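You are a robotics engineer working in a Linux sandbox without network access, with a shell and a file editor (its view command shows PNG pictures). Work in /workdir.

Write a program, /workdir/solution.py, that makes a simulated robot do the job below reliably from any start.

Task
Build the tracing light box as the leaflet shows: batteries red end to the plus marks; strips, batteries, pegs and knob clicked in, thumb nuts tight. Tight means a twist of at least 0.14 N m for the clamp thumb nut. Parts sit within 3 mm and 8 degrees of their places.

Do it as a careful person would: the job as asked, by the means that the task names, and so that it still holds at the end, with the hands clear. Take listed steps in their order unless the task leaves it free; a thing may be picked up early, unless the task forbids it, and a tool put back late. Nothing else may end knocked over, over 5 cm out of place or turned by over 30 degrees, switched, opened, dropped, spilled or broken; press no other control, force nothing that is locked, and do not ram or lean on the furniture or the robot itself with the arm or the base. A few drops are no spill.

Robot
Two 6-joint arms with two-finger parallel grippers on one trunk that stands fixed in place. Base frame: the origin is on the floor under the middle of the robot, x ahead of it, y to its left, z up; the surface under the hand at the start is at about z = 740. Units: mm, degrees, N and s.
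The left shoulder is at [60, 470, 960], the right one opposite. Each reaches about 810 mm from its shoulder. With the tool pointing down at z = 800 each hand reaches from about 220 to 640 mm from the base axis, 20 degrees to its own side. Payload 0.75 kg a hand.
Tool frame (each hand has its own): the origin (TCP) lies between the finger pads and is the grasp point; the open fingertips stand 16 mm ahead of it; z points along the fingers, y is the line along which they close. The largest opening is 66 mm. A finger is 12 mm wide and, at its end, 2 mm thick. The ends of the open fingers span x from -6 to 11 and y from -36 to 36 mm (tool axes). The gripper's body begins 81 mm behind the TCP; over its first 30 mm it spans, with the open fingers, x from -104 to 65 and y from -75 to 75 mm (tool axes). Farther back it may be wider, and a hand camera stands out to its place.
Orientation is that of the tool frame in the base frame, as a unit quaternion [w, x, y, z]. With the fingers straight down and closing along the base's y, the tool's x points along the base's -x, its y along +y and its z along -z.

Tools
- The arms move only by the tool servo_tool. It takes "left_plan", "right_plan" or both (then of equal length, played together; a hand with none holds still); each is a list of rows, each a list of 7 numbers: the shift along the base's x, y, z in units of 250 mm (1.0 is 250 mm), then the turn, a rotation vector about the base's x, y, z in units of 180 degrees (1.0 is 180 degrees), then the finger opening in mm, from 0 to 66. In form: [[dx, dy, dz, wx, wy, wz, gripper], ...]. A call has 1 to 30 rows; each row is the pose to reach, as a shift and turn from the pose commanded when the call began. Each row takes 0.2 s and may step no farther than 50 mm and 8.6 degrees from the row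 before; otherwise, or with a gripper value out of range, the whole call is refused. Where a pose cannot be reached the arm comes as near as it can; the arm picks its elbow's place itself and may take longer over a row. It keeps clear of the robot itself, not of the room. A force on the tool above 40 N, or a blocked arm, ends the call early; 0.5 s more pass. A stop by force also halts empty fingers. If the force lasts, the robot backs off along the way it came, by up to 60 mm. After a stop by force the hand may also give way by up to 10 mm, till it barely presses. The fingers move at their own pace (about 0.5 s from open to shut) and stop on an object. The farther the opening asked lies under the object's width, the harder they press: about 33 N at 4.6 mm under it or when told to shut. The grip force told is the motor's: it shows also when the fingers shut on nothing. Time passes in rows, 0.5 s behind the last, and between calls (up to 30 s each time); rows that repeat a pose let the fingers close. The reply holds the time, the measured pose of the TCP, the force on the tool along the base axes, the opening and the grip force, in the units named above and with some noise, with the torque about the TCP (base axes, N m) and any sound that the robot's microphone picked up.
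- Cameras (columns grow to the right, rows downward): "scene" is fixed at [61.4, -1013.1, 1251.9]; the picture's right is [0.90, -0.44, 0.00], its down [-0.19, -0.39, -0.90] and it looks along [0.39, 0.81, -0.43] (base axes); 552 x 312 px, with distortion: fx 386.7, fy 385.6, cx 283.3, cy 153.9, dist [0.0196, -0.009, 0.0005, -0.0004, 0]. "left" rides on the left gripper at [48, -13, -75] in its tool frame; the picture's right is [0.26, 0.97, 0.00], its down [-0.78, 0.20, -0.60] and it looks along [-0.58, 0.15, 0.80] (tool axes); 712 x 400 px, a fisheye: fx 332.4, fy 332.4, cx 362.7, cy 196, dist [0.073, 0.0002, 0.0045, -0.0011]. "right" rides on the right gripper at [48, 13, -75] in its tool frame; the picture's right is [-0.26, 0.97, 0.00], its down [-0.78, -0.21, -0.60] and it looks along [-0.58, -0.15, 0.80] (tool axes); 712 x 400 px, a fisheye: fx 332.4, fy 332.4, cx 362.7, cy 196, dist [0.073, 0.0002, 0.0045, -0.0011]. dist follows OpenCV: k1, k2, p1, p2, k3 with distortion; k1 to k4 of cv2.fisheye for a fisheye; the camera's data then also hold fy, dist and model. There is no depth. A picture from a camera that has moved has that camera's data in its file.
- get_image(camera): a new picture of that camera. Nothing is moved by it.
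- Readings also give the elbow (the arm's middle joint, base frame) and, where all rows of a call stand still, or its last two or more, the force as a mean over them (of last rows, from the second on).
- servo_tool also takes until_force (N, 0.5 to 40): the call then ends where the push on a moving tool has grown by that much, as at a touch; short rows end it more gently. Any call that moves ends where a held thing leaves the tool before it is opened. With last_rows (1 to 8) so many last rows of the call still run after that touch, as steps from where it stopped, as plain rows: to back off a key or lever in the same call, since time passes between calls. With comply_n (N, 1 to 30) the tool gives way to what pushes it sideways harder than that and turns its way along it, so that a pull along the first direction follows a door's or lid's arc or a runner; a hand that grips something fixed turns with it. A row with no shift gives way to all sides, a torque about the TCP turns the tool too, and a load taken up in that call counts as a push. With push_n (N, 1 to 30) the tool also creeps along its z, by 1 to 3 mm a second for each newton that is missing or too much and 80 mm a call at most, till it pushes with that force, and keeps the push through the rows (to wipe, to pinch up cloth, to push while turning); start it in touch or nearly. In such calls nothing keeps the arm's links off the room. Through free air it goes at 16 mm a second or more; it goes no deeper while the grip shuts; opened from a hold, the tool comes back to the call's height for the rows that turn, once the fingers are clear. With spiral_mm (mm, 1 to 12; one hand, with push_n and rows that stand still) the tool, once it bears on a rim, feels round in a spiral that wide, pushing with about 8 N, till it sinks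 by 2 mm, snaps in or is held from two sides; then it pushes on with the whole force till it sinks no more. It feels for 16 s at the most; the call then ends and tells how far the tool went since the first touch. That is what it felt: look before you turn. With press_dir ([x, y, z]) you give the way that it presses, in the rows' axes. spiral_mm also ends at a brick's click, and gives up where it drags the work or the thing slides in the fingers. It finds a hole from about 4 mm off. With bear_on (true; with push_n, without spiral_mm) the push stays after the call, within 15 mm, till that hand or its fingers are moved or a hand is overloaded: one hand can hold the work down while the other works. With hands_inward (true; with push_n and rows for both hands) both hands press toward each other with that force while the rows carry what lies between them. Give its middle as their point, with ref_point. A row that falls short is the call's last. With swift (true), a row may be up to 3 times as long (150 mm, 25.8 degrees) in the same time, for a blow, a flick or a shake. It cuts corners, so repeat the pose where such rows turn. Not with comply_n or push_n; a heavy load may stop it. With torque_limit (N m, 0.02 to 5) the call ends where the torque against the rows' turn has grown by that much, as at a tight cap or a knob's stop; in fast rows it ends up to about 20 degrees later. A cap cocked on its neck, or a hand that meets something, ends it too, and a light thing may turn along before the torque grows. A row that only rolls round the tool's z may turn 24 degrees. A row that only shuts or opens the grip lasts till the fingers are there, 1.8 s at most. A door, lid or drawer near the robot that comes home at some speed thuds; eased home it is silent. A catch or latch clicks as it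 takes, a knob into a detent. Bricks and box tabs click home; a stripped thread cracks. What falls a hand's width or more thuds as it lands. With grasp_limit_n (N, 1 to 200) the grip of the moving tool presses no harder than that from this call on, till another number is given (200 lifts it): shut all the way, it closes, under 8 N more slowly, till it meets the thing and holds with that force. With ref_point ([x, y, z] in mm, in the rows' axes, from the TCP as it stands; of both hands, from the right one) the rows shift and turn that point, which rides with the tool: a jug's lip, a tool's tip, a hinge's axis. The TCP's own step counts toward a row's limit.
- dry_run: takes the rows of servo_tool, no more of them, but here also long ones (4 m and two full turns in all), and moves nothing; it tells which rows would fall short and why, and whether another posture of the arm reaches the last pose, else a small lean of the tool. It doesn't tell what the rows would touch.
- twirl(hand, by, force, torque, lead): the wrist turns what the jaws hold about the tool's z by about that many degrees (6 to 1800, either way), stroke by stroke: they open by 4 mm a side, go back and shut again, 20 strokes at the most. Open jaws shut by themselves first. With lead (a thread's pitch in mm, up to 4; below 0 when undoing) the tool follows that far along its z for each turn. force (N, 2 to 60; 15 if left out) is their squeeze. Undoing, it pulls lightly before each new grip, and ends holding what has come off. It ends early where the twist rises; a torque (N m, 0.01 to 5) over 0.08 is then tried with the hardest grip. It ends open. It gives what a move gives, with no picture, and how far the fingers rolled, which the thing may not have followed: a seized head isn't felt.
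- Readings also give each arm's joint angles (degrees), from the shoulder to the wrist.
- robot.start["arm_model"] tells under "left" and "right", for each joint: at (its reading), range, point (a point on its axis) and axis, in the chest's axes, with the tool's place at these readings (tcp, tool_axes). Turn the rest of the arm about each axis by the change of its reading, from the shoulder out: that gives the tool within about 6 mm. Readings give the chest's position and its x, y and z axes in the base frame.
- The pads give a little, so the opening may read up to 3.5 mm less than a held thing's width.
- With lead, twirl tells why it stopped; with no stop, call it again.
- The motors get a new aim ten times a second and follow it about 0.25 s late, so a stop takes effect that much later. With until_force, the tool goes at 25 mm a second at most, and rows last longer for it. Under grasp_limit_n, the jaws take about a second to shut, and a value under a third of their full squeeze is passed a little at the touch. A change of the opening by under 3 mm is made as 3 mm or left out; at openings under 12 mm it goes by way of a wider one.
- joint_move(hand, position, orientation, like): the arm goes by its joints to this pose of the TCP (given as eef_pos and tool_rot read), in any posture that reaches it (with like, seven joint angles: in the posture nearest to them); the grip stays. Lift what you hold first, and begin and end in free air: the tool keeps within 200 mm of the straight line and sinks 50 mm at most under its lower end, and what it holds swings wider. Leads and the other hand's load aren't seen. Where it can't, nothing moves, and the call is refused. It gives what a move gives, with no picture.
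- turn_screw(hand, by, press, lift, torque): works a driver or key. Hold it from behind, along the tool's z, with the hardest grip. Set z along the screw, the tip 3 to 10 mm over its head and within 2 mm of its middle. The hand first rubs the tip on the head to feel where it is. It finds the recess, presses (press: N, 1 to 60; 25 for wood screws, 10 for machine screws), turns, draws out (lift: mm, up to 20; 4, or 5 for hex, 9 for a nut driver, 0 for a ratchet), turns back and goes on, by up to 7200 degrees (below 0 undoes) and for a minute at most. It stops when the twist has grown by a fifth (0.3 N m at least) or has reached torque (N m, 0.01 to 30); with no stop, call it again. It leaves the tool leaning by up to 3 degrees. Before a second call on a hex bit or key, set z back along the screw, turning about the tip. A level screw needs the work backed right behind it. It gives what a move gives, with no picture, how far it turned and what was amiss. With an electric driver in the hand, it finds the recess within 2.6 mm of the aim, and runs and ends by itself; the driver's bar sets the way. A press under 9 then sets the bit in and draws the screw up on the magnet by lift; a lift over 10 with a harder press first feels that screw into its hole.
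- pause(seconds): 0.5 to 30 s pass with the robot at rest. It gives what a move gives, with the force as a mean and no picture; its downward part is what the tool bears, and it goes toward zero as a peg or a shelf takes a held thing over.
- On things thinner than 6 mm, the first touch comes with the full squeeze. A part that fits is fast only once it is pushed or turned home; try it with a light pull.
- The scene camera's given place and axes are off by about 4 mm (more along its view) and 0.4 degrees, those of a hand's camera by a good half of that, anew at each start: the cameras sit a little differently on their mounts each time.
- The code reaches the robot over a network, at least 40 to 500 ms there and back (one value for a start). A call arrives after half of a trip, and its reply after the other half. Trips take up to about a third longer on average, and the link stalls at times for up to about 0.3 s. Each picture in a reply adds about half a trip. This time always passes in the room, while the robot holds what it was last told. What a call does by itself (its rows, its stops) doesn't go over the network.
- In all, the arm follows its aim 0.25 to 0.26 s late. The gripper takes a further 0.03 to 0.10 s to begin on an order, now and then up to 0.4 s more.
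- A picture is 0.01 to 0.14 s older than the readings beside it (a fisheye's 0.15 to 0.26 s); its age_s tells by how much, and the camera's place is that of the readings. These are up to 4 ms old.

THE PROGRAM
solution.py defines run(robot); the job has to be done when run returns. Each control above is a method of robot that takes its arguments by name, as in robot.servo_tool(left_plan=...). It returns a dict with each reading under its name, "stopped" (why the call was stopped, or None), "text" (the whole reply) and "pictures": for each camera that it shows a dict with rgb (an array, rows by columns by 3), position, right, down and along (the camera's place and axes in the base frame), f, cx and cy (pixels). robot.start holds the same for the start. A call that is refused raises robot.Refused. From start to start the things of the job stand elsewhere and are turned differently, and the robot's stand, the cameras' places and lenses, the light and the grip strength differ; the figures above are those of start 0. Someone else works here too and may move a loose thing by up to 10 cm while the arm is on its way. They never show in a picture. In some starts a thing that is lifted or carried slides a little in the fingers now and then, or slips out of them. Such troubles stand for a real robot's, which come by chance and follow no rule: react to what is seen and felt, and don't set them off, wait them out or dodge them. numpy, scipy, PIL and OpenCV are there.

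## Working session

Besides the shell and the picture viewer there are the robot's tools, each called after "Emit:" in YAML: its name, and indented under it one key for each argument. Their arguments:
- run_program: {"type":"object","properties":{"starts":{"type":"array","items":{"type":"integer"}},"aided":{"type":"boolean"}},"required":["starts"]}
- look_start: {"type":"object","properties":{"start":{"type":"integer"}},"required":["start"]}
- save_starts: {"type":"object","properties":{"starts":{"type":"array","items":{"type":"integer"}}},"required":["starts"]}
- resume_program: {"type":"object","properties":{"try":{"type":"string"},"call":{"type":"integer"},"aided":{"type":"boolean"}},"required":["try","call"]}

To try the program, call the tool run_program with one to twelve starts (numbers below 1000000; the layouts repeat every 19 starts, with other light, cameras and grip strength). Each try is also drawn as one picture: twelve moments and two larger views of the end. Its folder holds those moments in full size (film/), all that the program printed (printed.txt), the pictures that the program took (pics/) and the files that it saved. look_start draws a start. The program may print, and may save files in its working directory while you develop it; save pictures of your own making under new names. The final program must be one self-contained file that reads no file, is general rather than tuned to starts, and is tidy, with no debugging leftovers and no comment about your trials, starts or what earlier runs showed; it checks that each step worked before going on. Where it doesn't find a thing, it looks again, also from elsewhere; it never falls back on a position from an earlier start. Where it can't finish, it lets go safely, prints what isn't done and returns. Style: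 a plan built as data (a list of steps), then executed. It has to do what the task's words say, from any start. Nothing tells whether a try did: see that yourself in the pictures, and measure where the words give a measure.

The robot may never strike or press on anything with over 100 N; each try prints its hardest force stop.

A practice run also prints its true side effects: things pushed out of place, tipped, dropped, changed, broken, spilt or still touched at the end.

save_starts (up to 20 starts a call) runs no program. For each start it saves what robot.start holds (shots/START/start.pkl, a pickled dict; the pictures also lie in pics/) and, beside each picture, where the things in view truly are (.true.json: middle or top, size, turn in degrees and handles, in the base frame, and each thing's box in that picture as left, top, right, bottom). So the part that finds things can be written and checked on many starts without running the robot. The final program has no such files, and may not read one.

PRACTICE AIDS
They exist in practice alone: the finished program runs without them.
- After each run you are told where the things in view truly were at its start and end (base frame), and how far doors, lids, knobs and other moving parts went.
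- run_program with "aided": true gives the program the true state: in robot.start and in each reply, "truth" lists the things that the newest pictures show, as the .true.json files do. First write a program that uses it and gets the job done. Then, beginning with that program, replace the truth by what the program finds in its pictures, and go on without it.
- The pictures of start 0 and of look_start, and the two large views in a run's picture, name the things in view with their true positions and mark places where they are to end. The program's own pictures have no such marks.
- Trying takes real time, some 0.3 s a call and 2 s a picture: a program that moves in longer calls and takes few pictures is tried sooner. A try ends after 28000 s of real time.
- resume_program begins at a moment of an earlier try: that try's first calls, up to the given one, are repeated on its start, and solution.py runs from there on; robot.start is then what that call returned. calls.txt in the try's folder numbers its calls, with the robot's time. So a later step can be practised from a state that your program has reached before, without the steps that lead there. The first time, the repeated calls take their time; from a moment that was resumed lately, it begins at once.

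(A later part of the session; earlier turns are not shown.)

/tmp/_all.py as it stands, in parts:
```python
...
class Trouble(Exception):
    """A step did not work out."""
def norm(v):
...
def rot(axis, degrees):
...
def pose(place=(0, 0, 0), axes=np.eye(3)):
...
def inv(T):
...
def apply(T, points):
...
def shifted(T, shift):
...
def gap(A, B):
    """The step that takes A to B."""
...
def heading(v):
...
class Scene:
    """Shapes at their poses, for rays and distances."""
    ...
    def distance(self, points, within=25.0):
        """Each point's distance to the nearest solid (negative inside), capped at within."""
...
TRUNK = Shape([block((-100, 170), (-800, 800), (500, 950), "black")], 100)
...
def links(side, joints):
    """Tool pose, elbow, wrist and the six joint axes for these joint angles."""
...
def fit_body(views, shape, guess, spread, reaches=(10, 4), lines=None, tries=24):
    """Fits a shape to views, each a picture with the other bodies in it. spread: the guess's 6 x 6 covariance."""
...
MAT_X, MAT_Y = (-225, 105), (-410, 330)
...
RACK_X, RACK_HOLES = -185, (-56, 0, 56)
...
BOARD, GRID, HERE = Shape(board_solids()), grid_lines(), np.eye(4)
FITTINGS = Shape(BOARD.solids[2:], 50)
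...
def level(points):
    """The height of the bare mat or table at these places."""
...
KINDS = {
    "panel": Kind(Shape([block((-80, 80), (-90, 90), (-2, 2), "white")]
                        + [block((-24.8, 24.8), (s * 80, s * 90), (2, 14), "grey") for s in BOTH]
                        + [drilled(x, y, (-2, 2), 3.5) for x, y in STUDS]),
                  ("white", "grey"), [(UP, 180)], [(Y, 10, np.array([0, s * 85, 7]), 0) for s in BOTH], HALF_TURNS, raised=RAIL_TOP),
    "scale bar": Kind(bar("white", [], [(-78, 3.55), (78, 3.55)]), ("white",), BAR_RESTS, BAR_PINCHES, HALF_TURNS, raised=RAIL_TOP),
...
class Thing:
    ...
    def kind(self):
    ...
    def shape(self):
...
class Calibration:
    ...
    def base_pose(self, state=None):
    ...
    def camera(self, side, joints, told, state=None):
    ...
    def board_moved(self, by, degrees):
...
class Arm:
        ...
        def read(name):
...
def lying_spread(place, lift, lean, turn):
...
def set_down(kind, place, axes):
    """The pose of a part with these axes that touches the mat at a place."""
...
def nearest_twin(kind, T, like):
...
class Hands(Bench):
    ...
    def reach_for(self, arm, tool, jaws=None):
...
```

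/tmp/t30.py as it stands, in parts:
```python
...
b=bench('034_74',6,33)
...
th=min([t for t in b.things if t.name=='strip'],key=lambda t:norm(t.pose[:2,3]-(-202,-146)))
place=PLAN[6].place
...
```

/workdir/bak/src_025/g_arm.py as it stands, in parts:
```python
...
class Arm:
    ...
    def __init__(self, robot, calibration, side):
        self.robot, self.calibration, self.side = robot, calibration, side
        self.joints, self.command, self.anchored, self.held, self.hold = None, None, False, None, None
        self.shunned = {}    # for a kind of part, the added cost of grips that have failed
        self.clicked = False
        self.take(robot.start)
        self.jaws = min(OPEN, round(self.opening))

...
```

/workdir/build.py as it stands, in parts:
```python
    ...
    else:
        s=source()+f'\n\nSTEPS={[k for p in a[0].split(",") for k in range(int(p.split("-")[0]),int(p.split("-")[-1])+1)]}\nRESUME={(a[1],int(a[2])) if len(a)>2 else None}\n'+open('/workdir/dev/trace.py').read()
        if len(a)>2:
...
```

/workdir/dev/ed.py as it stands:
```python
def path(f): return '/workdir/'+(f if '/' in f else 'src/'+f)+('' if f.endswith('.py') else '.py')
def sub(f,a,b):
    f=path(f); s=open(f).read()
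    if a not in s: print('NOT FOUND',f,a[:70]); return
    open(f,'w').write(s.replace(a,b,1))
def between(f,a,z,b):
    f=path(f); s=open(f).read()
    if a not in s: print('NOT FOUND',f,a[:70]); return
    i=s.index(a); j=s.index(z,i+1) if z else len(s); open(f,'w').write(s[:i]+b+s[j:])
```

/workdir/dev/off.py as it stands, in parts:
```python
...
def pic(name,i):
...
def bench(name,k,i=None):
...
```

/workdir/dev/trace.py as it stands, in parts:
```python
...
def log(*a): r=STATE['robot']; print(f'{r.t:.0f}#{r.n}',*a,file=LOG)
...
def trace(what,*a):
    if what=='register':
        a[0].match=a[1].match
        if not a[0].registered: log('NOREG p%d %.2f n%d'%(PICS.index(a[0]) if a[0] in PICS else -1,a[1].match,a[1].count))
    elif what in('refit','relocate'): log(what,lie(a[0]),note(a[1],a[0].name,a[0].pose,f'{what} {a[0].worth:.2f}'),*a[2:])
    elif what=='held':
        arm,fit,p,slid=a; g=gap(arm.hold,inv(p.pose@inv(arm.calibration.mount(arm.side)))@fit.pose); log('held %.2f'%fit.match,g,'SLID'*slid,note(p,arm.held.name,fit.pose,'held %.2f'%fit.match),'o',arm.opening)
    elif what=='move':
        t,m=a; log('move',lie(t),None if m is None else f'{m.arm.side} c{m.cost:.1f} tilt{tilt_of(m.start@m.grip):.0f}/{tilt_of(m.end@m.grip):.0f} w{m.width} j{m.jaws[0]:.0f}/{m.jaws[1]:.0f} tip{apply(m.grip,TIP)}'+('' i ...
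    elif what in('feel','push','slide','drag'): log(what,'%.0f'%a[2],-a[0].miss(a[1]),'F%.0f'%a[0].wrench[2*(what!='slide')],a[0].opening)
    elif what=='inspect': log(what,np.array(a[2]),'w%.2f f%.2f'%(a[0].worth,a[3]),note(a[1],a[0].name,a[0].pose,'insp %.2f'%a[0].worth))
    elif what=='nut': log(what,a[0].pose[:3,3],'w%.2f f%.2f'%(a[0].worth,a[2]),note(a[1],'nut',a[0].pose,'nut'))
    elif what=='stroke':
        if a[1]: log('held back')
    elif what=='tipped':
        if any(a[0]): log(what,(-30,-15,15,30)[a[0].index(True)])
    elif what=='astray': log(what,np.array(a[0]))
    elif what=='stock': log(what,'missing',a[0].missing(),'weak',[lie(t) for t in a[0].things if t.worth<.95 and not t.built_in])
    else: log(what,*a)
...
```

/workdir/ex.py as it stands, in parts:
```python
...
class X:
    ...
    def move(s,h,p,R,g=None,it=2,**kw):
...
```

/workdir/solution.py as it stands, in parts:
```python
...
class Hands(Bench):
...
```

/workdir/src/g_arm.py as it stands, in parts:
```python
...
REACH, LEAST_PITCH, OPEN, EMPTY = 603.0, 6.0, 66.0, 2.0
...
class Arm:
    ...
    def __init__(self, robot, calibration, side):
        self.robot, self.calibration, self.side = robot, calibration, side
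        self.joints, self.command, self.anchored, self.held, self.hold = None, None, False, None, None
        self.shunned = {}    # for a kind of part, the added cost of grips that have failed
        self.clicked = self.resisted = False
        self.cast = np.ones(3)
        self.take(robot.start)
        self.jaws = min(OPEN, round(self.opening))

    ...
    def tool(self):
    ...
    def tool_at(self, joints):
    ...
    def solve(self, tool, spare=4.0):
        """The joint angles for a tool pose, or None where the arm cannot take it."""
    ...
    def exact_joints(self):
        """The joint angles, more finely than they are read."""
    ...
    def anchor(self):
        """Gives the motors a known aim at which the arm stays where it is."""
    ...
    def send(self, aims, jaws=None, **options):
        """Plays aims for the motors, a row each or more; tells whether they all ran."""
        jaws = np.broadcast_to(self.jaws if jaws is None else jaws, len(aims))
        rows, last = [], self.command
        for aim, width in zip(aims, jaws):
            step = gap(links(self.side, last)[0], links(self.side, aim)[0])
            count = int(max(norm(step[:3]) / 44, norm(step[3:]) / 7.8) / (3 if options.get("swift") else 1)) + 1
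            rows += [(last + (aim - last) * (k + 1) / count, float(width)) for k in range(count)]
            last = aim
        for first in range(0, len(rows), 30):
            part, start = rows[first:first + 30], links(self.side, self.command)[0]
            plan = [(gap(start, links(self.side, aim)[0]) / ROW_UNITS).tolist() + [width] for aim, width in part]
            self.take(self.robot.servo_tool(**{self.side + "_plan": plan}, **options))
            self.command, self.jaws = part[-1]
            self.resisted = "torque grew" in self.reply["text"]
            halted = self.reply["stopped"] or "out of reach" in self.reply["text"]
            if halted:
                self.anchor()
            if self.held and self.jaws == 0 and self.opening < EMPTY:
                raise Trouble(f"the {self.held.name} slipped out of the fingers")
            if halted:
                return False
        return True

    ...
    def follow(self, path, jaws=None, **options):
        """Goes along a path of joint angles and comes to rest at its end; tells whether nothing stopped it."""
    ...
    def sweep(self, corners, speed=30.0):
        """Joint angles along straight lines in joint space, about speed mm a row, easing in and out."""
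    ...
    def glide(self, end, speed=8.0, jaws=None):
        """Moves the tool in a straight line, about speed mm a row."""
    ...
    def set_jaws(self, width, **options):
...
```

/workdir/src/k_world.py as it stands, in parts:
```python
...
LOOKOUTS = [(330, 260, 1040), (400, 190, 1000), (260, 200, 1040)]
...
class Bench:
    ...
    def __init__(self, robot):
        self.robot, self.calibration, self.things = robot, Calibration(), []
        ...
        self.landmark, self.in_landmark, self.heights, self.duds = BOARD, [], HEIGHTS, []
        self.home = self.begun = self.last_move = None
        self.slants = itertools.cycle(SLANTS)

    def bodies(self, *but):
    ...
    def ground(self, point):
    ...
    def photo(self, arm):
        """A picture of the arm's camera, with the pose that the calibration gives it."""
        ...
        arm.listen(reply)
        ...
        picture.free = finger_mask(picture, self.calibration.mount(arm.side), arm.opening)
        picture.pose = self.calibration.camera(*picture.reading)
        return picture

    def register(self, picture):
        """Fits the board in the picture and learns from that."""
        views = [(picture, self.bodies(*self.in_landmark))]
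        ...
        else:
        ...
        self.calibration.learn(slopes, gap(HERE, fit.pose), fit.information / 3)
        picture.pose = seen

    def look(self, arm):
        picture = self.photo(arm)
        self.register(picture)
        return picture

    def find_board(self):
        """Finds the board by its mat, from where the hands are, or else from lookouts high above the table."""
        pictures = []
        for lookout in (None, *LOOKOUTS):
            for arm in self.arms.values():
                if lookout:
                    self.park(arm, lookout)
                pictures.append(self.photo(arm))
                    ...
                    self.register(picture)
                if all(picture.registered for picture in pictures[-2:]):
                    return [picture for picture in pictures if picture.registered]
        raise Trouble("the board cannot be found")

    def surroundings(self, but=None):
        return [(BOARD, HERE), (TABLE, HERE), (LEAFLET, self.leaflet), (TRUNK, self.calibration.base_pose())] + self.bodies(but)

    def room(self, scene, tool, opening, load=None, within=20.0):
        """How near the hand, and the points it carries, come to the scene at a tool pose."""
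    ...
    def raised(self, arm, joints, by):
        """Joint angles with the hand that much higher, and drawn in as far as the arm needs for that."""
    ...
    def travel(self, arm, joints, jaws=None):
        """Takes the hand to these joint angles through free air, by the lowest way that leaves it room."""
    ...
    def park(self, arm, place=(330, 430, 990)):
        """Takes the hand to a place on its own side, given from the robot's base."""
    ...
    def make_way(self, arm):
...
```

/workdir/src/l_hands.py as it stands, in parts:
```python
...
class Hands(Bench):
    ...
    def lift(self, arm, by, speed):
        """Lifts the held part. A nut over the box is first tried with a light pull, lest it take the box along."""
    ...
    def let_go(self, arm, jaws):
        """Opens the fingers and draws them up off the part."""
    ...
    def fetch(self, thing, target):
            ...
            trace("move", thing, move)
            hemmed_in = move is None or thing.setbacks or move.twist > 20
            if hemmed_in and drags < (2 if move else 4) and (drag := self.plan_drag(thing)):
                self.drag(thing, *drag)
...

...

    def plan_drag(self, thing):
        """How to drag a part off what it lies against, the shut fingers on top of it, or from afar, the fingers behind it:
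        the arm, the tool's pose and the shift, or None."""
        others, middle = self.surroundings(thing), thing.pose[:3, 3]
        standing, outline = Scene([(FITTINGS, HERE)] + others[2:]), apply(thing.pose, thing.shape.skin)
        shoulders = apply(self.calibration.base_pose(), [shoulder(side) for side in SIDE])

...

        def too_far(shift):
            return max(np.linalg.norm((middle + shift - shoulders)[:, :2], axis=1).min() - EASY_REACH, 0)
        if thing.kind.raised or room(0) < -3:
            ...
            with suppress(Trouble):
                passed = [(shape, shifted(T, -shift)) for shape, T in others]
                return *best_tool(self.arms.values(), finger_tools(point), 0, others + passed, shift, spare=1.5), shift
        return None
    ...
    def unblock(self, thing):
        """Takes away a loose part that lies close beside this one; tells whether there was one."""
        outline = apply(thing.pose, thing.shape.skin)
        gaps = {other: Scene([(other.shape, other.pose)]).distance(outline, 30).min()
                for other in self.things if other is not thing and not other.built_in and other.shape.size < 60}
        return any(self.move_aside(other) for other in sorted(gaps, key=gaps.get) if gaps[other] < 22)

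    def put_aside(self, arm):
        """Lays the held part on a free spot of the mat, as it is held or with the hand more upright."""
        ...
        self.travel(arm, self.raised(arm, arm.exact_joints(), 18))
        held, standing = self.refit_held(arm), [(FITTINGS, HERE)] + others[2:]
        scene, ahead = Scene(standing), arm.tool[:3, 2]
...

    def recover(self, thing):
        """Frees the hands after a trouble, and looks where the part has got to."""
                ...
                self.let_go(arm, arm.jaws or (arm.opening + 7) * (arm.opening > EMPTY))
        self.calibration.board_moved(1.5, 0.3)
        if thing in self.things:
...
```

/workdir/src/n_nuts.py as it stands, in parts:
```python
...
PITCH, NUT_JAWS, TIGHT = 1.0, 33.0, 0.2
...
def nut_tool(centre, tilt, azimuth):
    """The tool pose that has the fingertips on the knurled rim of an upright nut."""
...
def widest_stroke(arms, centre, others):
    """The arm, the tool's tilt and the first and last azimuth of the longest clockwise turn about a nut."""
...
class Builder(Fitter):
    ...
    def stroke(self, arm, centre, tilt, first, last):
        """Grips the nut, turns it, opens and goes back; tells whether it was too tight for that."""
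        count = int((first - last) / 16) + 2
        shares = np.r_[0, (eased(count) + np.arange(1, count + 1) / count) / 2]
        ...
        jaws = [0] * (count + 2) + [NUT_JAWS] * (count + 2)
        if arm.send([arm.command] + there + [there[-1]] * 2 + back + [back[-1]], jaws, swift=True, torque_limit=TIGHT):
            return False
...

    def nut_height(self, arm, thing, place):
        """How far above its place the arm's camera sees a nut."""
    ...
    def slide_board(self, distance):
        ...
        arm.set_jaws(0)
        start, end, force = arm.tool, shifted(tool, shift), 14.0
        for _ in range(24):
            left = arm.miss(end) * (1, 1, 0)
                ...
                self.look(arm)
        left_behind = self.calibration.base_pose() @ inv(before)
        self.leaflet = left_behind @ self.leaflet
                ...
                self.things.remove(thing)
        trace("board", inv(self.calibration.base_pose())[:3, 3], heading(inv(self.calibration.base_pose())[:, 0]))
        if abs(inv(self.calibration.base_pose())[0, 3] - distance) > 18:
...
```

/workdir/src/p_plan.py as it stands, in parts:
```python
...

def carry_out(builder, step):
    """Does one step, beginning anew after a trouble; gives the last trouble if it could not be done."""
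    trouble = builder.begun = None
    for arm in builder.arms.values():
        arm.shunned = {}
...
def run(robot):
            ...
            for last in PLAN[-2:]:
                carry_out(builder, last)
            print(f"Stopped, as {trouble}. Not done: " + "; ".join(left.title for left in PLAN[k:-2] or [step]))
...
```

```bash
cd /workdir && cat > /tmp/e.py <<'E'
from ed import *
sub('dev/trace.py',"    elif what=='astray'","    elif what=='way':\n        if a[0]<0: log(what,'%.1f'%a[0],a[1])\n    elif what=='astray'")
# drags
sub('l_hands.py','def plan_drag(self, thing):','def plan_drag(self, thing, hook):')
sub('l_hands.py','''        """How to drag a part off what it lies against, the shut fingers on top of it, or from afar, the fingers behind it:
        the arm, the tool's pose and the shift, or None."""''','''        """How to drag a part off what it lies against, the shut fingers on top of it, or (with hook) from afar,
        the fingers behind it: the arm, the tool's pose and the shift, or None."""''')
sub('l_hands.py','''        standing, outline = Scene([(FITTINGS, HERE)] + others[2:]), apply(thing.pose, thing.shape.skin)
''','''        outline = apply(thing.pose, thing.shape.skin)
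        standing = Scene([(BOARD if level(outline).max() < 0 else FITTINGS, HERE)] + others[2:])
''')
sub('l_hands.py','return max(np.linalg.norm((middle + shift','return hook * max(np.linalg.norm((middle + shift')
sub('l_hands.py','passed = [(shape, shifted(T, -shift)) for shape, T in others]','passed = [(shape, shifted(T, -u * shift)) for u in np.linspace(0, 1, int(norm(shift) / 8) + 2) for shape, T in others]')
sub('l_hands.py','0, others + passed, shift, spare=1.5)','0, passed, shift, spare=1.5)')
sub('l_hands.py','''            hemmed_in = move is None or thing.setbacks or move.twist > 20
            if hemmed_in and drags < (2 if move else 4) and (drag := self.plan_drag(thing)):''','''            stuck = move is None or thing.setbacks > 0
            if (stuck or move.twist > 20) and drags < (2 if move else 4) and (drag := self.plan_drag(thing, stuck)):''')
# losing the board
sub('k_world.py','''        self.home = self.begun = self.last_move = None
''','''        self.home = self.begun = self.last_move = None
        self.board_lost = False
''')
sub('k_world.py','''        """Fits the board in the picture and learns from that."""''','''        """Fits the board in the picture and learns from that; tells whether the board is clearly not where it was."""''')
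sub('k_world.py','''            picture.pose = self.calibration.camera(*picture.reading)
            return
''','''            picture.pose = self.calibration.camera(*picture.reading)
            return fit.count > 200 and fit.match < 0.28
''')
sub('k_world.py','''        picture.pose = seen
''','''        picture.pose = seen
        return False
''')
sub('k_world.py','''        picture = self.photo(arm)
        self.register(picture)
        return picture

    def find_board(self):
        """Finds the board by its mat, from where the hands are, or else from lookouts high above the table."""
        pictures = []
        for lookout in (None, *LOOKOUTS):
''','''        picture = self.photo(arm)
        if self.register(picture):
            self.board_lost = True
            raise Trouble("the board has moved")
        return picture

    def find_board(self, lookouts=(None, *LOOKOUTS)):
        """Finds the board by its mat, from where the hands are, or else from lookouts high above the table."""
        pictures = []
        for lookout in lookouts:
''')
sub('k_world.py','''                if all(picture.registered for picture in pictures[-2:]):
''','''                if all(picture.registered for picture in pictures[-2:]):
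                    self.board_lost = False
''')
sub('k_world.py','''    def surroundings(self, but=None):''','''    def leave_behind(self, before):
        """The board has moved since the robot's base had this pose; what does not lie on it has stayed where it was."""
        motion = self.calibration.base_pose() @ inv(before)
        self.leaflet = motion @ self.leaflet
        for thing in list(self.things):
            levels = level(apply(thing.pose, thing.shape.skin))
            if any(thing is arm.held for arm in self.arms.values()):
                continue
            if levels.max() < 0 and thing.pose[0, 3] > MAT_X[0]:
                thing.pose = motion @ thing.pose
            elif levels.min() < 0 and thing.shape.size < 60 and not (thing.pose[0, 3] < RACK_X and level(thing.pose[:3, 3]) == 0):
                self.things.remove(thing)

    def surroundings(self, but=None):''')
E
./py /tmp/e.py; grep -n "NOREG" runs/0{25,26,29,30,34}_*/log.txt | awk '{n=substr($5,2)+0; if (n>40 && n<=200) print}' | head; grep -h -A8 "slide" runs/034*/log.txt | grep NOREG | head
```

```text
runs/029_start53/log.txt:30:199#93 NOREG p30 0.76 n57
runs/029_start57/log.txt:144:693#299 NOREG p67 0.31 n42
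runs/030_start73/log.txt:170:814#372 NOREG p87 0.78 n47
runs/034_start84/log.txt:181:810#377 NOREG p82 0.62 n55
runs/034_start84/log.txt:188:831#387 NOREG p87 0.62 n60
runs/034_start84/log.txt:195:853#397 NOREG p92 0.61 n49
runs/034_start84/log.txt:204:890#409 NOREG p97 0.63 n58
runs/034_start84/log.txt:211:912#419 NOREG p102 0.60 n51
runs/034_start84/log.txt:218:933#429 NOREG p107 0.61 n59
runs/034_start84/log.txt:246:1043#479 NOREG p120 0.74 n46
144#72 NOREG p25 0.00 n0
181#93 NOREG p35 0.00 n0
```

```bash
cd /workdir && head -3 runs/030_start72/log.txt runs/029_start61/log.txt; head -12 runs/030_start72/calls.txt; ./py dev/pv.py f 030_72 1 2 029_61 1 2; cat lib.py
```

```text
==> runs/030_start72/log.txt <==
0#0 ===== 0 find the box and the parts
10#7 NOREG p2 0.26 n550
44#26 stock missing [] weak []

==> runs/029_start61/log.txt <==
0#0 ===== 0 find the box and the parts
12#7 NOREG p2 0.29 n574
48#26 stock missing [] weak ['round peg [-224.1 -244.3    5.1] t94 w0.78']
1 0.8 s joint_move
2 1.6 s joint_move
3 1.7 s get_image
4 1.8 s get_image
5 6.2 s servo_tool
6 10.4 s servo_tool
7 10.5 s get_image
8 13.9 s servo_tool
9 14.0 s get_image
10 16.8 s servo_tool
11 16.9 s get_image
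12 20.1 s servo_tool
import sys; sys.path.insert(0,'/workdir')
import build,pickle,time
open('/tmp/_all.py','w').write(build.source())
exec(compile(build.source(),'/tmp/_all.py','exec'))
np.set_printoptions(precision=2,suppress=True,linewidth=170)
def save(f,im): cv2.imwrite(f,np.ascontiguousarray(im[...,::-1]))
def tile(ims,cols,f='/workdir/v/a.png'):
    h=max(i.shape[0] for i in ims);w=max(i.shape[1] for i in ims)
    W=np.zeros((h*((len(ims)+cols-1)//cols),w*cols,3),np.uint8)
    for k,i in enumerate(ims): W[k//cols*h:k//cols*h+i.shape[0],k%cols*w:k%cols*w+i.shape[1]]=i
    save(f,W)
def wire(pic,bodies,k=2,crop=None,which=None,text=None,col=(255,0,255)):
    im=cv2.resize(pic.rgb,None,fx=k,fy=k,interpolation=cv2.INTER_CUBIC); sc=Scene(bodies); eye=pic.pose[:3,3]
    for n,(s,T) in enumerate(bodies):
        if which is not None and n not in which: continue
        so,u,t=s.edges(apply(inv(T),eye)); P=apply(T,s.points(so,u)); px=pic.project(P); ok=pic.shows(px); P=P[ok];px=px[ok]
        if not len(P): continue
        ok=sc.cast(eye,unit(P-eye))[0]>np.linalg.norm(P-eye,axis=1)-.6
        q=np.round((px[ok]+.5)*k-.5).astype(int); im[q[:,1],q[:,0]]=col
        if k>=3: im[q[:,1]+1,q[:,0]]=col; im[q[:,1],q[:,0]+1]=col
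    if crop is not None: im=im[max(0,int(crop[1]*k)):int(crop[3]*k),max(0,int(crop[0]*k)):int(crop[2]*k)].copy()
    if text: cv2.putText(im,text,(3,12),0,.45,(255,0,0),1)
    return im
def oldpic(c):
    p=Picture(dict(rgb=c.rgb,f=c.f[0],fy=c.f[1],cx=c.c[0],cy=c.c[1],dist=c.k,right=c.R0[:,0],down=c.R0[:,1],along=c.R0[:,2],position=c.t0))
    p.pose=pose(c.t+[0,10,0],c.R); p.hand=c.name; p.r=c.r
    return p
def revive(d):
    p=Picture.__new__(Picture); p.__dict__.update(d); p.paints=None; c=colour_cast(p.rgb); p.image=balanced(p.rgb,d.get('cast',np.ones(3)) if c is None else c); return p
def plot(series,w=260,h=200,title=''):
    im=np.full((h,w,3),255,np.uint8); P=np.vstack([np.c_[x,y] for x,y,*_ in series]); lo,hi=P.min(0),P.max(0); hi=hi+1e-6
    f=lambda x,y:np.c_[10+(np.array(x)-lo[0])/(hi[0]-lo[0])*(w-20),h-14-(np.array(y)-lo[1])/(hi[1]-lo[1])*(h-30)].astype(np.int32)
    if lo[1]<0<hi[1]: y=int(f([0],[0])[0,1]); cv2.line(im,(0,y),(w,y),(200,200,200))
    for x,y,c,line in series:
        p=f(x,y)
        if line: cv2.polylines(im,[p],False,c,1,cv2.LINE_AA)
        for q in p: cv2.circle(im,tuple(map(int,q)),2,c,-1)
    cv2.putText(im,f'{title} y {lo[1]:.2f}..{hi[1]:.2f}',(3,11),0,.38,(0,0,0)); cv2.putText(im,f'x {lo[0]:.2f}..{hi[0]:.2f}',(3,h-2),0,.38,(0,0,0)); return im
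```

View /workdir/v/a.png

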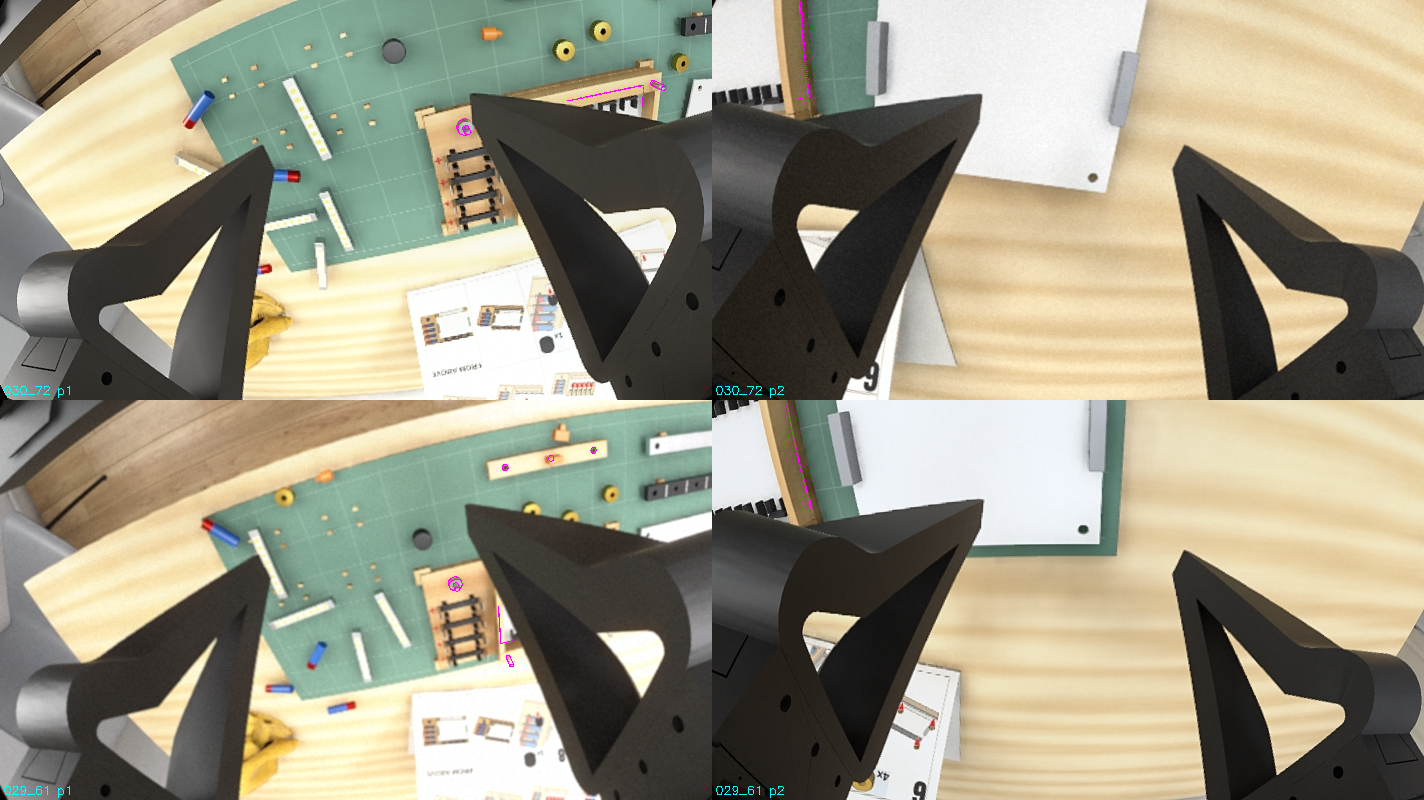

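```bash
cd /workdir && cat > /tmp/e.py <<'E'
from ed import *
sub('k_world.py','''        self.board_lost = False
        self.slants''','''        self.watchful = False    # whether a picture that does not fit the board means that it has moved
        self.unsettled = None    # while the board's place is in doubt: the pose that the robot's base had at it
        self.slants''')
sub('k_world.py','''        if self.register(picture):
            self.board_lost = True
            raise''','''        if self.register(picture) and self.watchful:
            self.doubt_board()
            raise''')
sub('k_world.py','''                    self.board_lost = False
''','')
sub('k_world.py','''    def leave_behind(self, before):
        """The board has moved since the robot's base had this pose; what does not lie on it has stayed where it was."""
        motion = self.calibration.base_pose() @ inv(before)
''','''    def doubt_board(self):
        if self.unsettled is None:
            self.unsettled = self.calibration.base_pose()

    def settle_board(self):
        """The board's place is known again; what does not lie on it has stayed where it was."""
        motion, self.unsettled = self.calibration.base_pose() @ inv(self.unsettled), None
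        self.watchful = norm(motion[:3, 3]) > 5
        trace("settled", motion[:3, 3], heading(motion[:, 0]))
''')
between('l_hands.py','    def put_aside(self, arm):','        held, standing =','''    def lift_clear(self, arm, by):
        if arm.held and arm.solve(shifted(arm.tool, 10 * Z), -3) is not None:
            self.lift(arm, 10, 5)
        arm.follow(arm.sweep([self.raised(arm, arm.exact_joints(), by)], 10))

    def put_aside(self, arm):
        """Lays the held part on a free spot of the mat, as it is held or with the hand more upright."""
        thing, others = arm.held, self.surroundings(arm.held)
        self.lift_clear(arm, 18)
''')
between('l_hands.py','    def recover(self, thing):','        self.calibration.board_moved(1.5, 0.3)','''    def regain_board(self):
        """Finds the board anew, from high above."""
        for arm in self.arms.values():
            if arm.tool[2, 3] < 150:
                self.lift_clear(arm, 70)
            self.park(arm)
        self.find_board(LOOKOUTS)
        self.settle_board()

    def recover(self, thing):
        """Frees the hands after a trouble, and looks where the board and the part have got to."""
        for arm in self.arms.values():
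            if arm.held and arm.opening < EMPTY:
                below = (arm.tool @ arm.hold)[:3, 3]
                arm.held.pose = shifted(set_down(arm.held.kind, below, arm.held.kind.rests[0][0]), self.ground(below) * Z)
                arm.held = None
            if arm.held.clicked if arm.held else arm.jaws < OPEN:
                self.let_go(arm, arm.jaws or (arm.opening + 7) * (arm.opening > EMPTY))
        if self.unsettled is not None:
            self.regain_board()
        for arm in self.arms.values():
            if arm.held:
                self.put_aside(arm)
''')
sub('n_nuts.py','''        start, end, force = arm.tool, shifted(tool, shift), 14.0
''','''        self.doubt_board()
        start, end, force = arm.tool, shifted(tool, shift), 14.0
''')
between('n_nuts.py','        left_behind = self','        trace("board"','''        self.settle_board()
''')
sub('p_plan.py','''def carry_out(builder, step):''','''def carry_out(builder, step, trouble=None):''')
sub('p_plan.py','''    trouble = builder.begun = None
''','''    builder.begun, builder.watchful = None, builder.home is not None
''')
sub('p_plan.py','carry_out(builder, last)','carry_out(builder, last, trouble)')
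# nuts
sub('g_arm.py','''self.resisted = "torque grew" in self.reply["text"]''','''self.resisted = "torque grew" in self.reply["text"] or "left the tool" in self.reply["text"]''')
between('n_nuts.py','        """Grips the nut, turns it','        count = int','''        """Grips the nut, turns it, opens and goes back; tells whether that went through. If not, the hand is lifted off."""
''')
between('n_nuts.py','        if arm.send([arm.command] + there','    def nut_height','''        return arm.send([arm.command] + there + [there[-1]] * 2 + back + [back[-1]], jaws, swift=True, torque_limit=TIGHT)

''')
E
./py /tmp/e.py; sed -n 45,100p src/n_nuts.py
```

```text
        trace("first turn", 7 * len(path))
        if path:
            arm.follow(path)

    def stroke(self, arm, centre, tilt, first, last):
        """Grips the nut, turns it, opens and goes back; tells whether that went through. If not, the hand is lifted off."""
        count = int((first - last) / 16) + 2
        shares = np.r_[0, (eased(count) + np.arange(1, count + 1) / count) / 2]
        path = arm.leeway(np.array([nut_tool(centre, tilt, first + (last - first) * u) for u in shares]))[0]
        there, back = arm.leading(path[1:], path[0])[0], arm.leading(path[-2::-1], path[-1])[0]
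        jaws = [0] * (count + 2) + [NUT_JAWS] * (count + 2)
        return arm.send([arm.command] + there + [there[-1]] * 2 + back + [back[-1]], jaws, swift=True, torque_limit=TIGHT)

    def nut_height(self, arm, thing, place):
        """How far above its place the arm's camera sees a nut."""
        self.calibration.board_moved(0.7, 0.15)
        picture = self.look(arm)
        views = [(picture, [(BOARD, HERE)] + self.bodies(thing))]
        fit = fit_body(views, thing.shape, shifted(place, (thing.pose - place)[2, 3] * Z), lying_spread(0.3, 2, 0.5, 0.1), (14, 6, 3))
        thing.pose, thing.worth = fit.pose, worth_of(thing.kind, fit, views)
        trace("nut", thing, picture, fit.match)
        if thing.worth < 0.5:
            raise Trouble("the nut has come off its stud")
        return fit.pose[2, 3] - place[2, 3]

    def tighten(self, thing, place):
        """Turns a nut down its stud until it sits on the bar and resists."""
        centre, height = place[:3, 3], gap(place, thing.pose)[2]
        arm, tilt, first, last = widest_stroke(self.arms.values(), centre + 0.5 * Z, self.surroundings(thing))
        trace("strokes", arm.side, tilt, first, last)
        self.make_way(arm)
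        self.reach_for(arm, shifted(nut_tool(centre + height * Z, tilt, first), 18 * Z), NUT_JAWS)
        height = entered = self.nut_height(arm, thing, place)
        arm.glide(nut_tool(centre + height * Z, tilt, first), 6)
        turn, resisted, seated = (first - last) / 360, 0, 0.0
        for count in itertools.count(1):
            held_back = self.stroke(arm, centre + max(height, 0.3) * Z, tilt, first, last)
            height = max(height - PITCH * turn, 0)
            thing.pose = shifted(place, height * Z)
            if held_back or count % 3 == 0 or 0 < height < 1:
                height = self.nut_height(arm, thing, place)
            trace("stroke", arm, held_back)
            if height < 1.0:
                resisted, seated = resisted + held_back, seated + turn
            if resisted == 2 or seated > 4:
                return self.let_go(arm, NUT_JAWS)
            if count * turn > 13 or count * turn > 3 and height > max(entered - 1, 4):
                thing.balks += height > 4
                raise Trouble("the nut does not go down its stud")

    def screw_on(self, thing, place):
        beside, above, _ = astray(thing.kind, thing.pose, place)
        thing.clicked &= beside < 5
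        if not thing.clicked and (not in_guides(thing, thing.pose, place) or thing.balks % 2 and above > 4):
            move = self.fetch(thing, place)
            self.insert(move)
```

```bash
cd /workdir && cat > /tmp/e.py <<'E'
from ed import *
sub('n_nuts.py',' If not, the hand is lifted off."""','"""')
between('n_nuts.py','    def tighten(self, thing, place):','            if count * turn > 13','''    def straddle(self, arm, thing, place, tilt, azimuth):
        """Lowers the open fingers about a nut."""
        tool = nut_tool(place[:3, 3], tilt, azimuth)
        self.reach_for(arm, shifted(tool, (gap(place, thing.pose)[2] + 18) * Z), NUT_JAWS)
        arm.glide(shifted(tool, max(self.nut_height(arm, thing, place), 0.3) * Z), 6)

    def tighten(self, thing, place):
        """Turns a nut down its stud until it sits on the bar and resists, stopping the hand or rolling out of its fingers."""
        centre = place[:3, 3]
        arm, tilt, first, last = widest_stroke(self.arms.values(), centre + 0.5 * Z, self.surroundings(thing))
        trace("strokes", arm.side, tilt, first, last)
        self.make_way(arm)
        self.straddle(arm, thing, place, tilt, first)
        height = entered = gap(place, thing.pose)[2]
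        turn, resisted, seated = (first - last) / 360, 0.0, 0.0
        for count in itertools.count(1):
            smooth = self.stroke(arm, centre + max(height, 0.3) * Z, tilt, first, last)
            resistance = ("torque grew" in arm.halt) + 0.5 * ("left the tool" in arm.halt)
            height = max(height - PITCH * turn, 0)
            thing.pose = shifted(place, height * Z)
            if not smooth:
                arm.set_jaws(NUT_JAWS if arm.opening > 15 else 0)
                arm.glide(shifted(arm.tool, 16 * Z), 6)
                self.straddle(arm, thing, place, tilt, first)
            if not smooth or count % 3 == 0 or 0 < height < 1:
                height = self.nut_height(arm, thing, place)
            trace("stroke", arm, resistance)
            if height < 1.0:
                resisted, seated = resisted + resistance, seated + turn
            if resisted >= 1.5 or seated > 4:
                return self.let_go(arm, NUT_JAWS)
''')
sub('g_arm.py','''            self.resisted = "torque grew" in self.reply["text"] or "left the tool" in self.reply["text"]
            halted = self.reply["stopped"] or "out of reach" in self.reply["text"]
            if halted:
                self.anchor()''','''            text = self.reply["text"]
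            self.halt = text if self.reply["stopped"] or "out of reach" in text or "torque grew" in text else ""
            if self.halt:
                self.anchor()''')
sub('g_arm.py','''            if halted:
                return False''','''            if self.halt:
                return False''')
sub('g_arm.py','''        self.clicked = self.resisted = False
''','''        self.clicked = False
        self.halt = ""       # the reply to the last move, if that was cut short
''')
E
./py /tmp/e.py; grep -n "resisted\|halted" src/*.py; ./py /tmp/t30.py | cut -c1-130 | tail -16; python build.py 19-20 034_start88 19
```

```text
src/n_nuts.py:84:        turn, resisted, seated = (first - last) / 360, 0.0, 0.0
src/n_nuts.py:98:                resisted, seated = resisted + resistance, seated + turn
src/n_nuts.py:99:            if resisted >= 1.5 or seated > 4:
[71.2 58.1 45.  -2.5 80.7 -1.4] [48.  52.5 55.3  4.4 72.7 42.4]
left 2.9566965705170243
[71.22 58.57 45.51 -2.53 79.93 -1.34] [42.83 52.82 56.01  2.32 73.46 42.11]
1 [71.22 58.19 45.16 -2.52 80.65 -1.36] [-201.57 -150.78   50.82] tilt 6 room 3.5 25.0 base [249.93 -61.46 799.14] wrist [246.19 -
2 [71.22 57.12 44.21 -2.52 82.68 -1.41] [-201.51 -150.94   66.49] tilt 6 room 3.6 25.0 base [250.01 -61.66 814.8 ] wrist [ 246.24 
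3 [70.53 55.79 43.4  -2.4  84.77 -0.39] [-195.75 -148.16   84.05] tilt 6 room 9.6 25.0 base [255.84 -58.92 832.35] wrist [ 252.59 
4 [67.23 55.11 44.7  -1.84 83.95  4.7 ] [-168.2  -135.58   84.01] tilt 5 room 25.0 25.0 base [283.69 -46.34 832.34] wrist [ 282.86
5 [63.43 54.34 46.19 -1.2  83.   10.57] [-137.52 -119.24   83.98] tilt 5 room 25.0 25.0 base [314.71 -29.99 832.33] wrist [ 316.49
6 [59.33 53.5  47.79 -0.52 81.99 16.89] [-105.78  -99.5    83.96] tilt 5 room 25.0 25.0 base [346.82 -10.21 832.34] wrist [ 351.12
7 [55.14 52.65 49.44  0.19 80.94 23.37] [-74.88 -77.1   83.96] tilt 5 room 20.8 17.2 base [378.08  12.26 832.37] wrist [ 384.64   
8 [51.04 51.81 51.04  0.88 79.93 29.7 ] [-46.44 -53.23  83.98] tilt 5 room 25.0 25.0 base [406.87  36.22 832.41] wrist [ 415.3    
9 [47.24 51.03 52.53  1.52 78.98 35.56] [-21.7  -29.47  84.01] tilt 5 room 25.0 25.0 base [431.92  60.09 832.46] wrist [ 441.75   
10 [43.94 50.36 53.83  2.07 78.16 40.66] [-1.55 -7.62 84.04] tilt 5 room 25.0 25.0 base [452.33  82.05 832.51] wrist [ 463.11   81
11 [42.83 51.18 54.94  2.28 76.16 42.27] [ 5.16 -0.19 70.36] tilt 5 room 25.0 24.5 base [459.11  89.53 818.84] wrist [ 470.16   89
12 [42.83 52.38 55.73  2.31 74.18 42.15] [ 5.07 -0.11 54.68] tilt 5 room 25.0 13.3 base [458.99  89.64 803.18] wrist [ 470.07   89
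13 [42.83 52.82 56.01  2.32 73.46 42.11] [ 4.96 -0.   49.06] tilt 5 room 22.7 11.1 base [458.87  89.75 797.57] wrist [469.95  90.0
resume at call 698
```

```bash
cd /workdir && sed -i 's/ or "out of reach" in text or "torque grew" in text else/ or "out of reach" in text else/' src/g_arm.py && python build.py 19-20 034_start88 19 && cat >> /tmp/t30.py <<'E'
rng=np.random.default_rng(0); n=0
for k in range(30):
    j=j0+rng.normal(0,.15,6); arm.joints=j; arm.told=links(arm.side,j)[0]
    R=lambda way:min(b.room(sc,arm.tool_at(q),11,load) for q in way)
    need=min(14,R([j,j1])-2); coarse=R(arm.sweep([j1],22)); fine=R(arm.sweep([j1],3)); n+=coarse>=need
    if k<3: print(need,coarse,fine)
print('old check passes the direct way in',n,'of 30')
E
./py /tmp/t30.py | tail -4
```

```text
resume at call 698
1.2422433822974313 -1.9390257988510555 -2.711388847398083
0.15137005145578541 -2.1963457306299716 -2.4665667261865885
5.224156296741626 -1.3008366104728672 -2.7327650796797305
old check passes the direct way in 0 of 30
```

Emit:
resume_program:
  try: "034_start88"
  call: 698

```text
start 88: the program ran to its end; ended at 1890 s after 90 calls; force stops 0; side effects: none; picture: runs/035_start88/film.png
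truly, at the start (base frame, mm): diffuser panel middle [540.0, 388.0, 762.0], turned 174.0 degrees; peg bar middle [385.0, 315.0, 761.0], turned -90.0 degrees; scale bar middle [325.0, 315.0, 761.0], turned -90.0 degrees; battery middle [319.0, -355.0, 747.0], turned -144.0 degrees; battery middle [385.0, -89.0, 756.0], turned 78.0 degrees; battery middle [382.0, -237.0, 756.0], turned -92.0 degrees; battery middle [451.0, -285.0, 756.0], turned 94.0 degrees; led strip middle [564.0, -136.0, 755.0], turned -96.0 degrees; led strip middle [415.0, -355.0, 752.0], turned -2.0 degrees; led strip middle [486.0, -341.0, 753.0], turned -9.0 degrees; led strip middle [304.0, -216.0, 755.0], turned 173.0 degrees; led strip middle [570.0, -331.0, 754.0], turned 10.0 degrees; clamp thumb nut middle [568.0, 250.0, 755.0], turned -145.0 degrees; clamp thumb nut middle [386.0, 161.0, 755.0], turned 8.0 degrees; clamp thumb nut middle [377.0, 60.0, 755.0], turned -90.0 degrees; clamp thumb nut middle [377.0, 5.0, 755.0], turned -90.0 degrees
truly, at the end (base frame, mm): diffuser panel middle [464.0, 94.0, 787.0], turned 89.0 degrees; peg bar middle [533.0, 93.0, 786.0], turned -91.0 degrees; scale bar middle [395.0, 95.0, 786.0], turned -91.0 degrees; battery middle [466.0, -42.0, 770.0], turned -90.0 degrees; battery middle [496.0, -42.0, 770.0], turned -91.0 degrees; battery middle [436.0, -41.0, 770.0], turned -90.0 degrees; battery middle [526.0, -42.0, 770.0], turned -90.0 degrees; clamp thumb nut middle [534.0, 171.0, 796.0], turned 108.0 degrees; clamp thumb nut middle [394.0, 16.0, 796.0], turned 29.0 degrees; clamp thumb nut middle [532.0, 15.0, 796.0], turned -14.0 degrees; flat peg middle [534.0, 133.0, 794.0], turned -91.0 degrees; round peg middle [533.0, 93.0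, 792.0], turned 170.0 degrees; flat peg middle [533.0, 53.0, 793.0], turned 89.0 degrees; dimmer knob middle [262.0, -62.0, 757.0], turned -65.0 degrees; light box case middle [463.0, 51.0, 773.0], turned -91.0 degrees; light box project board middle [404.0, 54.0, 749.0], turned -91.0 degrees
done
```

```bash
cd /workdir && ./lg 035_88 19 20 | cut -c1-170 | grep -v "feel\|push" | head -30; cat > /tmp/t32.py <<'E'
from off import *
b=bench('034_74',6,33)
for i in (34,35,37):
    p=pic('034_74',i); name,T=p.held; best=[]; P0=p.pose.copy()
    for dx,dy,a in itertools.product((-30,-10,10),(0,20,40,60,80),(-4,0,4)):
        G=pose((dx,dy,0),rot(Z,a)); views=[(p,[(KINDS[name].shape,T)])]
        f=fit_body(views,BOARD,G,lying_spread(8,3,.5,2),(30,12,5,3),None,20); best.append((f.match,f.pose))
    m,G=max(best,key=lambda e:e[0]); S=inv(G)@T
    print(i,'match %.2f'%m,'board at',G[:3,3],'yaw %.1f'%heading(G[:,0]),'strip in board frame',S[:3,3],'yaw %.0f'%heading(S[:,0]),'nearest',Scene([(BOARD,HERE)]).distance(apply(S,KINDS[name].shape.skin)).min())
    pts=apply(S,KINDS[name].shape.skin); print('   at',pts[Scene([(BOARD,HERE)]).distance(pts).argmin()])
E
./py /tmp/t32.py; ls runs/034_start74/pics | head -3; python - <<'E'
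import json,glob
f=sorted(glob.glob('/workdir/runs/034_start74/pics/*.json'))[5]; print(f,open(f).read()[:300])
E
```

```text
1686#698 ===== 19 click in flat peg 1
1686#698 move flat peg [157.6 42.6 -0.1] t90 w1.12 left c23.9 tilt30/56 w7 j29/14 tip[0. 0.9 0.5] LAY[-72. 303.] t90 lean40 on10
1690#700 refit flat peg [159.6 41.6 -0.6] t90 w1.32 p0 m0.74
1697#703 miss [1. 0.1 -2. ]
1700#705 way -1.0 140
1705#707 held 0.41 [-4. 0.3 4.3 -0.2 3.5 -0.7] SLID p1 m0.47 o 7.0
1717#714 refit flat peg [-71.7 309.8 2.9] t91 w1.25 p2 m0.55
1717#714 move flat peg [-71.7 309.8 2.9] t91 w1.25 left c10.8 tilt1/0 w18 j31/31 tip[1. 0. 0.] LAY[-72. 303.] t90 lean0 on9
1722#716 refit flat peg [-71.6 311.5 3.2] t90 w1.34 p3 m0.76
1727#718 miss [-1.1 0.4 0.7]
1735#722 held 0.54 [0.1 -0. 0.4 0. -1.9 0.1] p4 m0.76 o 16.8
1744#728 refit flat peg [-72.3 302.6 3.3] t90 w1.33 p5 m0.78
1744#728 move flat peg [-72.3 302.6 3.3] t90 w1.33 left c9.8 tilt45/45 w18 j31/31 tip[1.4 0. 1.4]
1748#730 refit flat peg [-72.8 302.1 3.3] t90 w1.20 p6 m0.75
1753#732 miss [0.9 0.4 -0.1]
1763#736 held 0.57 [-0.3 0.1 0.6 -0.1 -2.5 0.2] p7 m0.72 o 16.8
1781#742 held 0.57 [-0.7 0.2 0.5 -0. -3.8 0.1] p8 m0.71 o 16.8
1788#744 > heard: snap
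1795#750 inspect [0.5 1.2 2.9] w1.30 f0.64 p9 m0.72
1795#750 ===== 20 click in flat peg 2
1795#750 move flat peg [-32.6 129.1 3.9] t90 w1.04 left c10.4 tilt0/0 w18 j31/31 tip[1. 0. 0.] LAY[-72. 303.] t90 lean0 on9
1803#752 refit flat peg [-31.9 128.6 3.2] t90 w1.31 p10 m0.68
1808#754 miss [-1.1 -0.1 1.3]
1817#758 held 0.53 [0.3 0.2 -0. 0. -2.6 0. ] p11 m0.76 o 16.8
1827#764 refit flat peg [-71.5 304.1 3.4] t90 w1.32 p12 m0.76
1827#764 move flat peg [-71.5 304.1 3.4] t90 w1.32 left c9.6 tilt45/45 w18 j31/31 tip[1.4 0. 1.4]
1832#766 refit flat peg [-71.9 303.7 3.4] t90 w1.20 p13 m0.76
1837#768 miss [0.6 0.4 0.1]
1849#773 held 0.56 [-0.2 0.3 0.8 -0.1 -3.3 0.3] p14 m0.76 o 16.8
1871#779 held 0.52 [-0.8 -0. 1.1 0. -1.8 -0. ] p15 m0.75 o 16.8
34 match 0.21 board at [14.86 47.48  0.51] yaw 1.0 strip in board frame [-55.9  -89.81  44.39] yaw 175 nearest 2.1489415937180523
   at [-70.62 -82.91  38.07]
35 match 0.21 board at [11.46 68.3  -1.58] yaw 0.9 strip in board frame [-26.91 -87.8   43.87] yaw 175 nearest -2.272620515632801
   at [-70.41 -78.33  38.54]
37 match 0.21 board at [ 9.32 68.8   2.27] yaw 1.5 strip in board frame [-23.39 -85.39  40.69] yaw 176 nearest -1.5936238576601198
   at [-70.93 -78.77  35.03]
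000_left.json
000_left.png
000_right.json
/workdir/runs/034_start74/pics/008_left.json {"position": [526.6, 363.5, 989.2], "right": [-0.0719, 0.9949, 0.071], "down": [0.8951, 0.0329, 0.4447], "along": [0.4401, 0.0955, -0.8929], "f": 332.4, "cx": 362.7, "cy": 196.0, "fy": 332.4, "dist": [0.073, 0.0002, 0.0045, -0.0011], "model": "fisheye", "age_s": 0.23}
```

```bash
cd /workdir && cat > /tmp/t33.py <<'E'
exec(open('/tmp/t30.py').read().split("P=[]")[0])
T=nearest_twin(th.kind,p.held[1],th.pose); tool=T@inv(th.pose)@m.start@m.grip
j=arm.solve(shifted(tool,25*Z),-3); arm.joints=j; arm.told=links(arm.side,j)[0]
sc=Scene(b.surroundings(th)); load=apply(arm.hold,th.shape.skin)
R=lambda way:min(b.room(sc,arm.tool_at(q),11,load) for q in way)
print('old: needed',min(14,R([j,j1])-2),'direct way',R(arm.sweep([j1],22)))
P=[]; arm.follow=lambda path,jaws=None:P.append(path); b.travel(arm,j1)
sc=Scene([x for x in b.surroundings(th) if x[0] is not TRUNK]); print('new: top',max(arm.tool_at(q)[2,3] for q in P[0]),'room',R(P[0]))
E
./py /tmp/t33.py | tail -2; cat build.py
```

```text
old: needed -4.330623989818747 direct way -2.2569669666238
new: top 84.02143500454326 room 11.104481292131757
import glob,sys,re
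def source(strip=False):
    s='\n\n'.join(open(f).read().rstrip()+'\n' for f in sorted(glob.glob('/workdir/src/*.py')))
    return re.sub(r'(?m)^ *trace\(.*\n','',s) if strip else s
if __name__=='__main__':
    # build.py final | build.py LAST [RUN STEP]
    a=sys.argv[1:]
    if a[0]=='final': s=source(True)
    else:
        s=source()+f'\n\nSTEPS={[k for p in a[0].split(",") for k in range(int(p.split("-")[0]),int(p.split("-")[-1])+1)]}\nRESUME={(a[1],int(a[2])) if len(a)>2 else None}\n'+open('/workdir/dev/trace.py').read()
        if len(a)>2:
            import pickle; print('resume at call',pickle.load(open(f'/workdir/runs/{a[1]}/ck{a[2]}.pkl','rb'))['n'])
    open('/workdir/solution.py','w').write(s)
    compile(s,'solution.py','exec')
```

```bash
cd /workdir && python build.py 6-7 034_start74 6 && cat >> solution.py <<'E'
_lift=Hands.lift
def _hack(s,arm,by,speed):
    _lift(s,arm,by,speed)
    if STATE.setdefault('hacks',0)<1 and by==25:
        STATE['hacks']+=1; s.calibration.base=pose((12,-28,0),rot(Z,1.5))@s.calibration.base
Hands.lift=_hack
E
```

```text
resume at call 143
```

Emit:
resume_program:
  try: "034_start74"
  call: 143

```text
start 74: the program ran to its end; ended at 506 s after 91 calls; force stops 0; side effects: none; picture: runs/036_start74/film.png
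truly, at the start (base frame, mm): diffuser panel middle [518.0, 366.0, 765.0], turned -9.0 degrees; peg bar middle [385.0, 315.0, 761.0], turned -90.0 degrees; scale bar middle [325.0, 315.0, 761.0], turned -90.0 degrees; battery middle [456.0, -371.0, 747.0], turned 7.0 degrees; battery middle [404.0, -380.0, 747.0], turned -172.0 degrees; battery middle [563.0, -207.0, 756.0], turned 91.0 degrees; battery middle [380.0, -260.0, 756.0], turned -72.0 degrees; led strip middle [536.0, -380.0, 746.0], turned -162.0 degrees; led strip middle [435.0, -140.0, 755.0], turned 32.0 degrees; led strip middle [302.0, -56.0, 755.0], turned 17.0 degrees; led strip middle [550.0, -120.0, 755.0], turned 98.0 degrees; led strip middle [530.0, -295.0, 755.0], turned -90.0 degrees; clamp thumb nut middle [377.0, 170.0, 755.0], turned -90.0 degrees; clamp thumb nut middle [590.0, 222.0, 755.0], turned 122.0 degrees; clamp thumb nut middle [624.0, 83.0, 750.0], turned -99.0 degrees; clamp thumb nut middle [377.0, 5.0, 755.0], turned -90.0 degrees
truly, at the end (base frame, mm): diffuser panel middle [470.0, 369.0, 765.0], turned -10.0 degrees; peg bar middle [337.0, 319.0, 761.0], turned -90.0 degrees; scale bar middle [277.0, 319.0, 761.0], turned -90.0 degrees; battery middle [429.0, -42.0, 770.0], turned -90.0 degrees; battery middle [489.0, -42.0, 770.0], turned -89.0 degrees; battery middle [459.0, -42.0, 770.0], turned -89.0 degrees; battery middle [519.0, -42.0, 770.0], turned -90.0 degrees; led strip middle [536.0, -380.0, 746.0], turned -162.0 degrees; led strip middle [456.0, 122.0, 766.0], turned 90.0 degrees; led strip middle [456.0, 93.0, 766.0], turned 90.0 degrees; led strip middle [501.0, -117.0, 755.0], turned 98.0 degrees; led strip middle [481.0, -292.0, 755.0],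 turned -90.0 degrees; clamp thumb nut middle [328.0, 174.0, 755.0], turned -90.0 degrees; clamp thumb nut middle [542.0, 225.0, 755.0], turned 121.0 degrees; clamp thumb nut middle [624.0, 83.0, 750.0], turned -99.0 degrees; clamp thumb nut middle [327.0, 9.0, 755.0], turned -90.0 degrees
done
```

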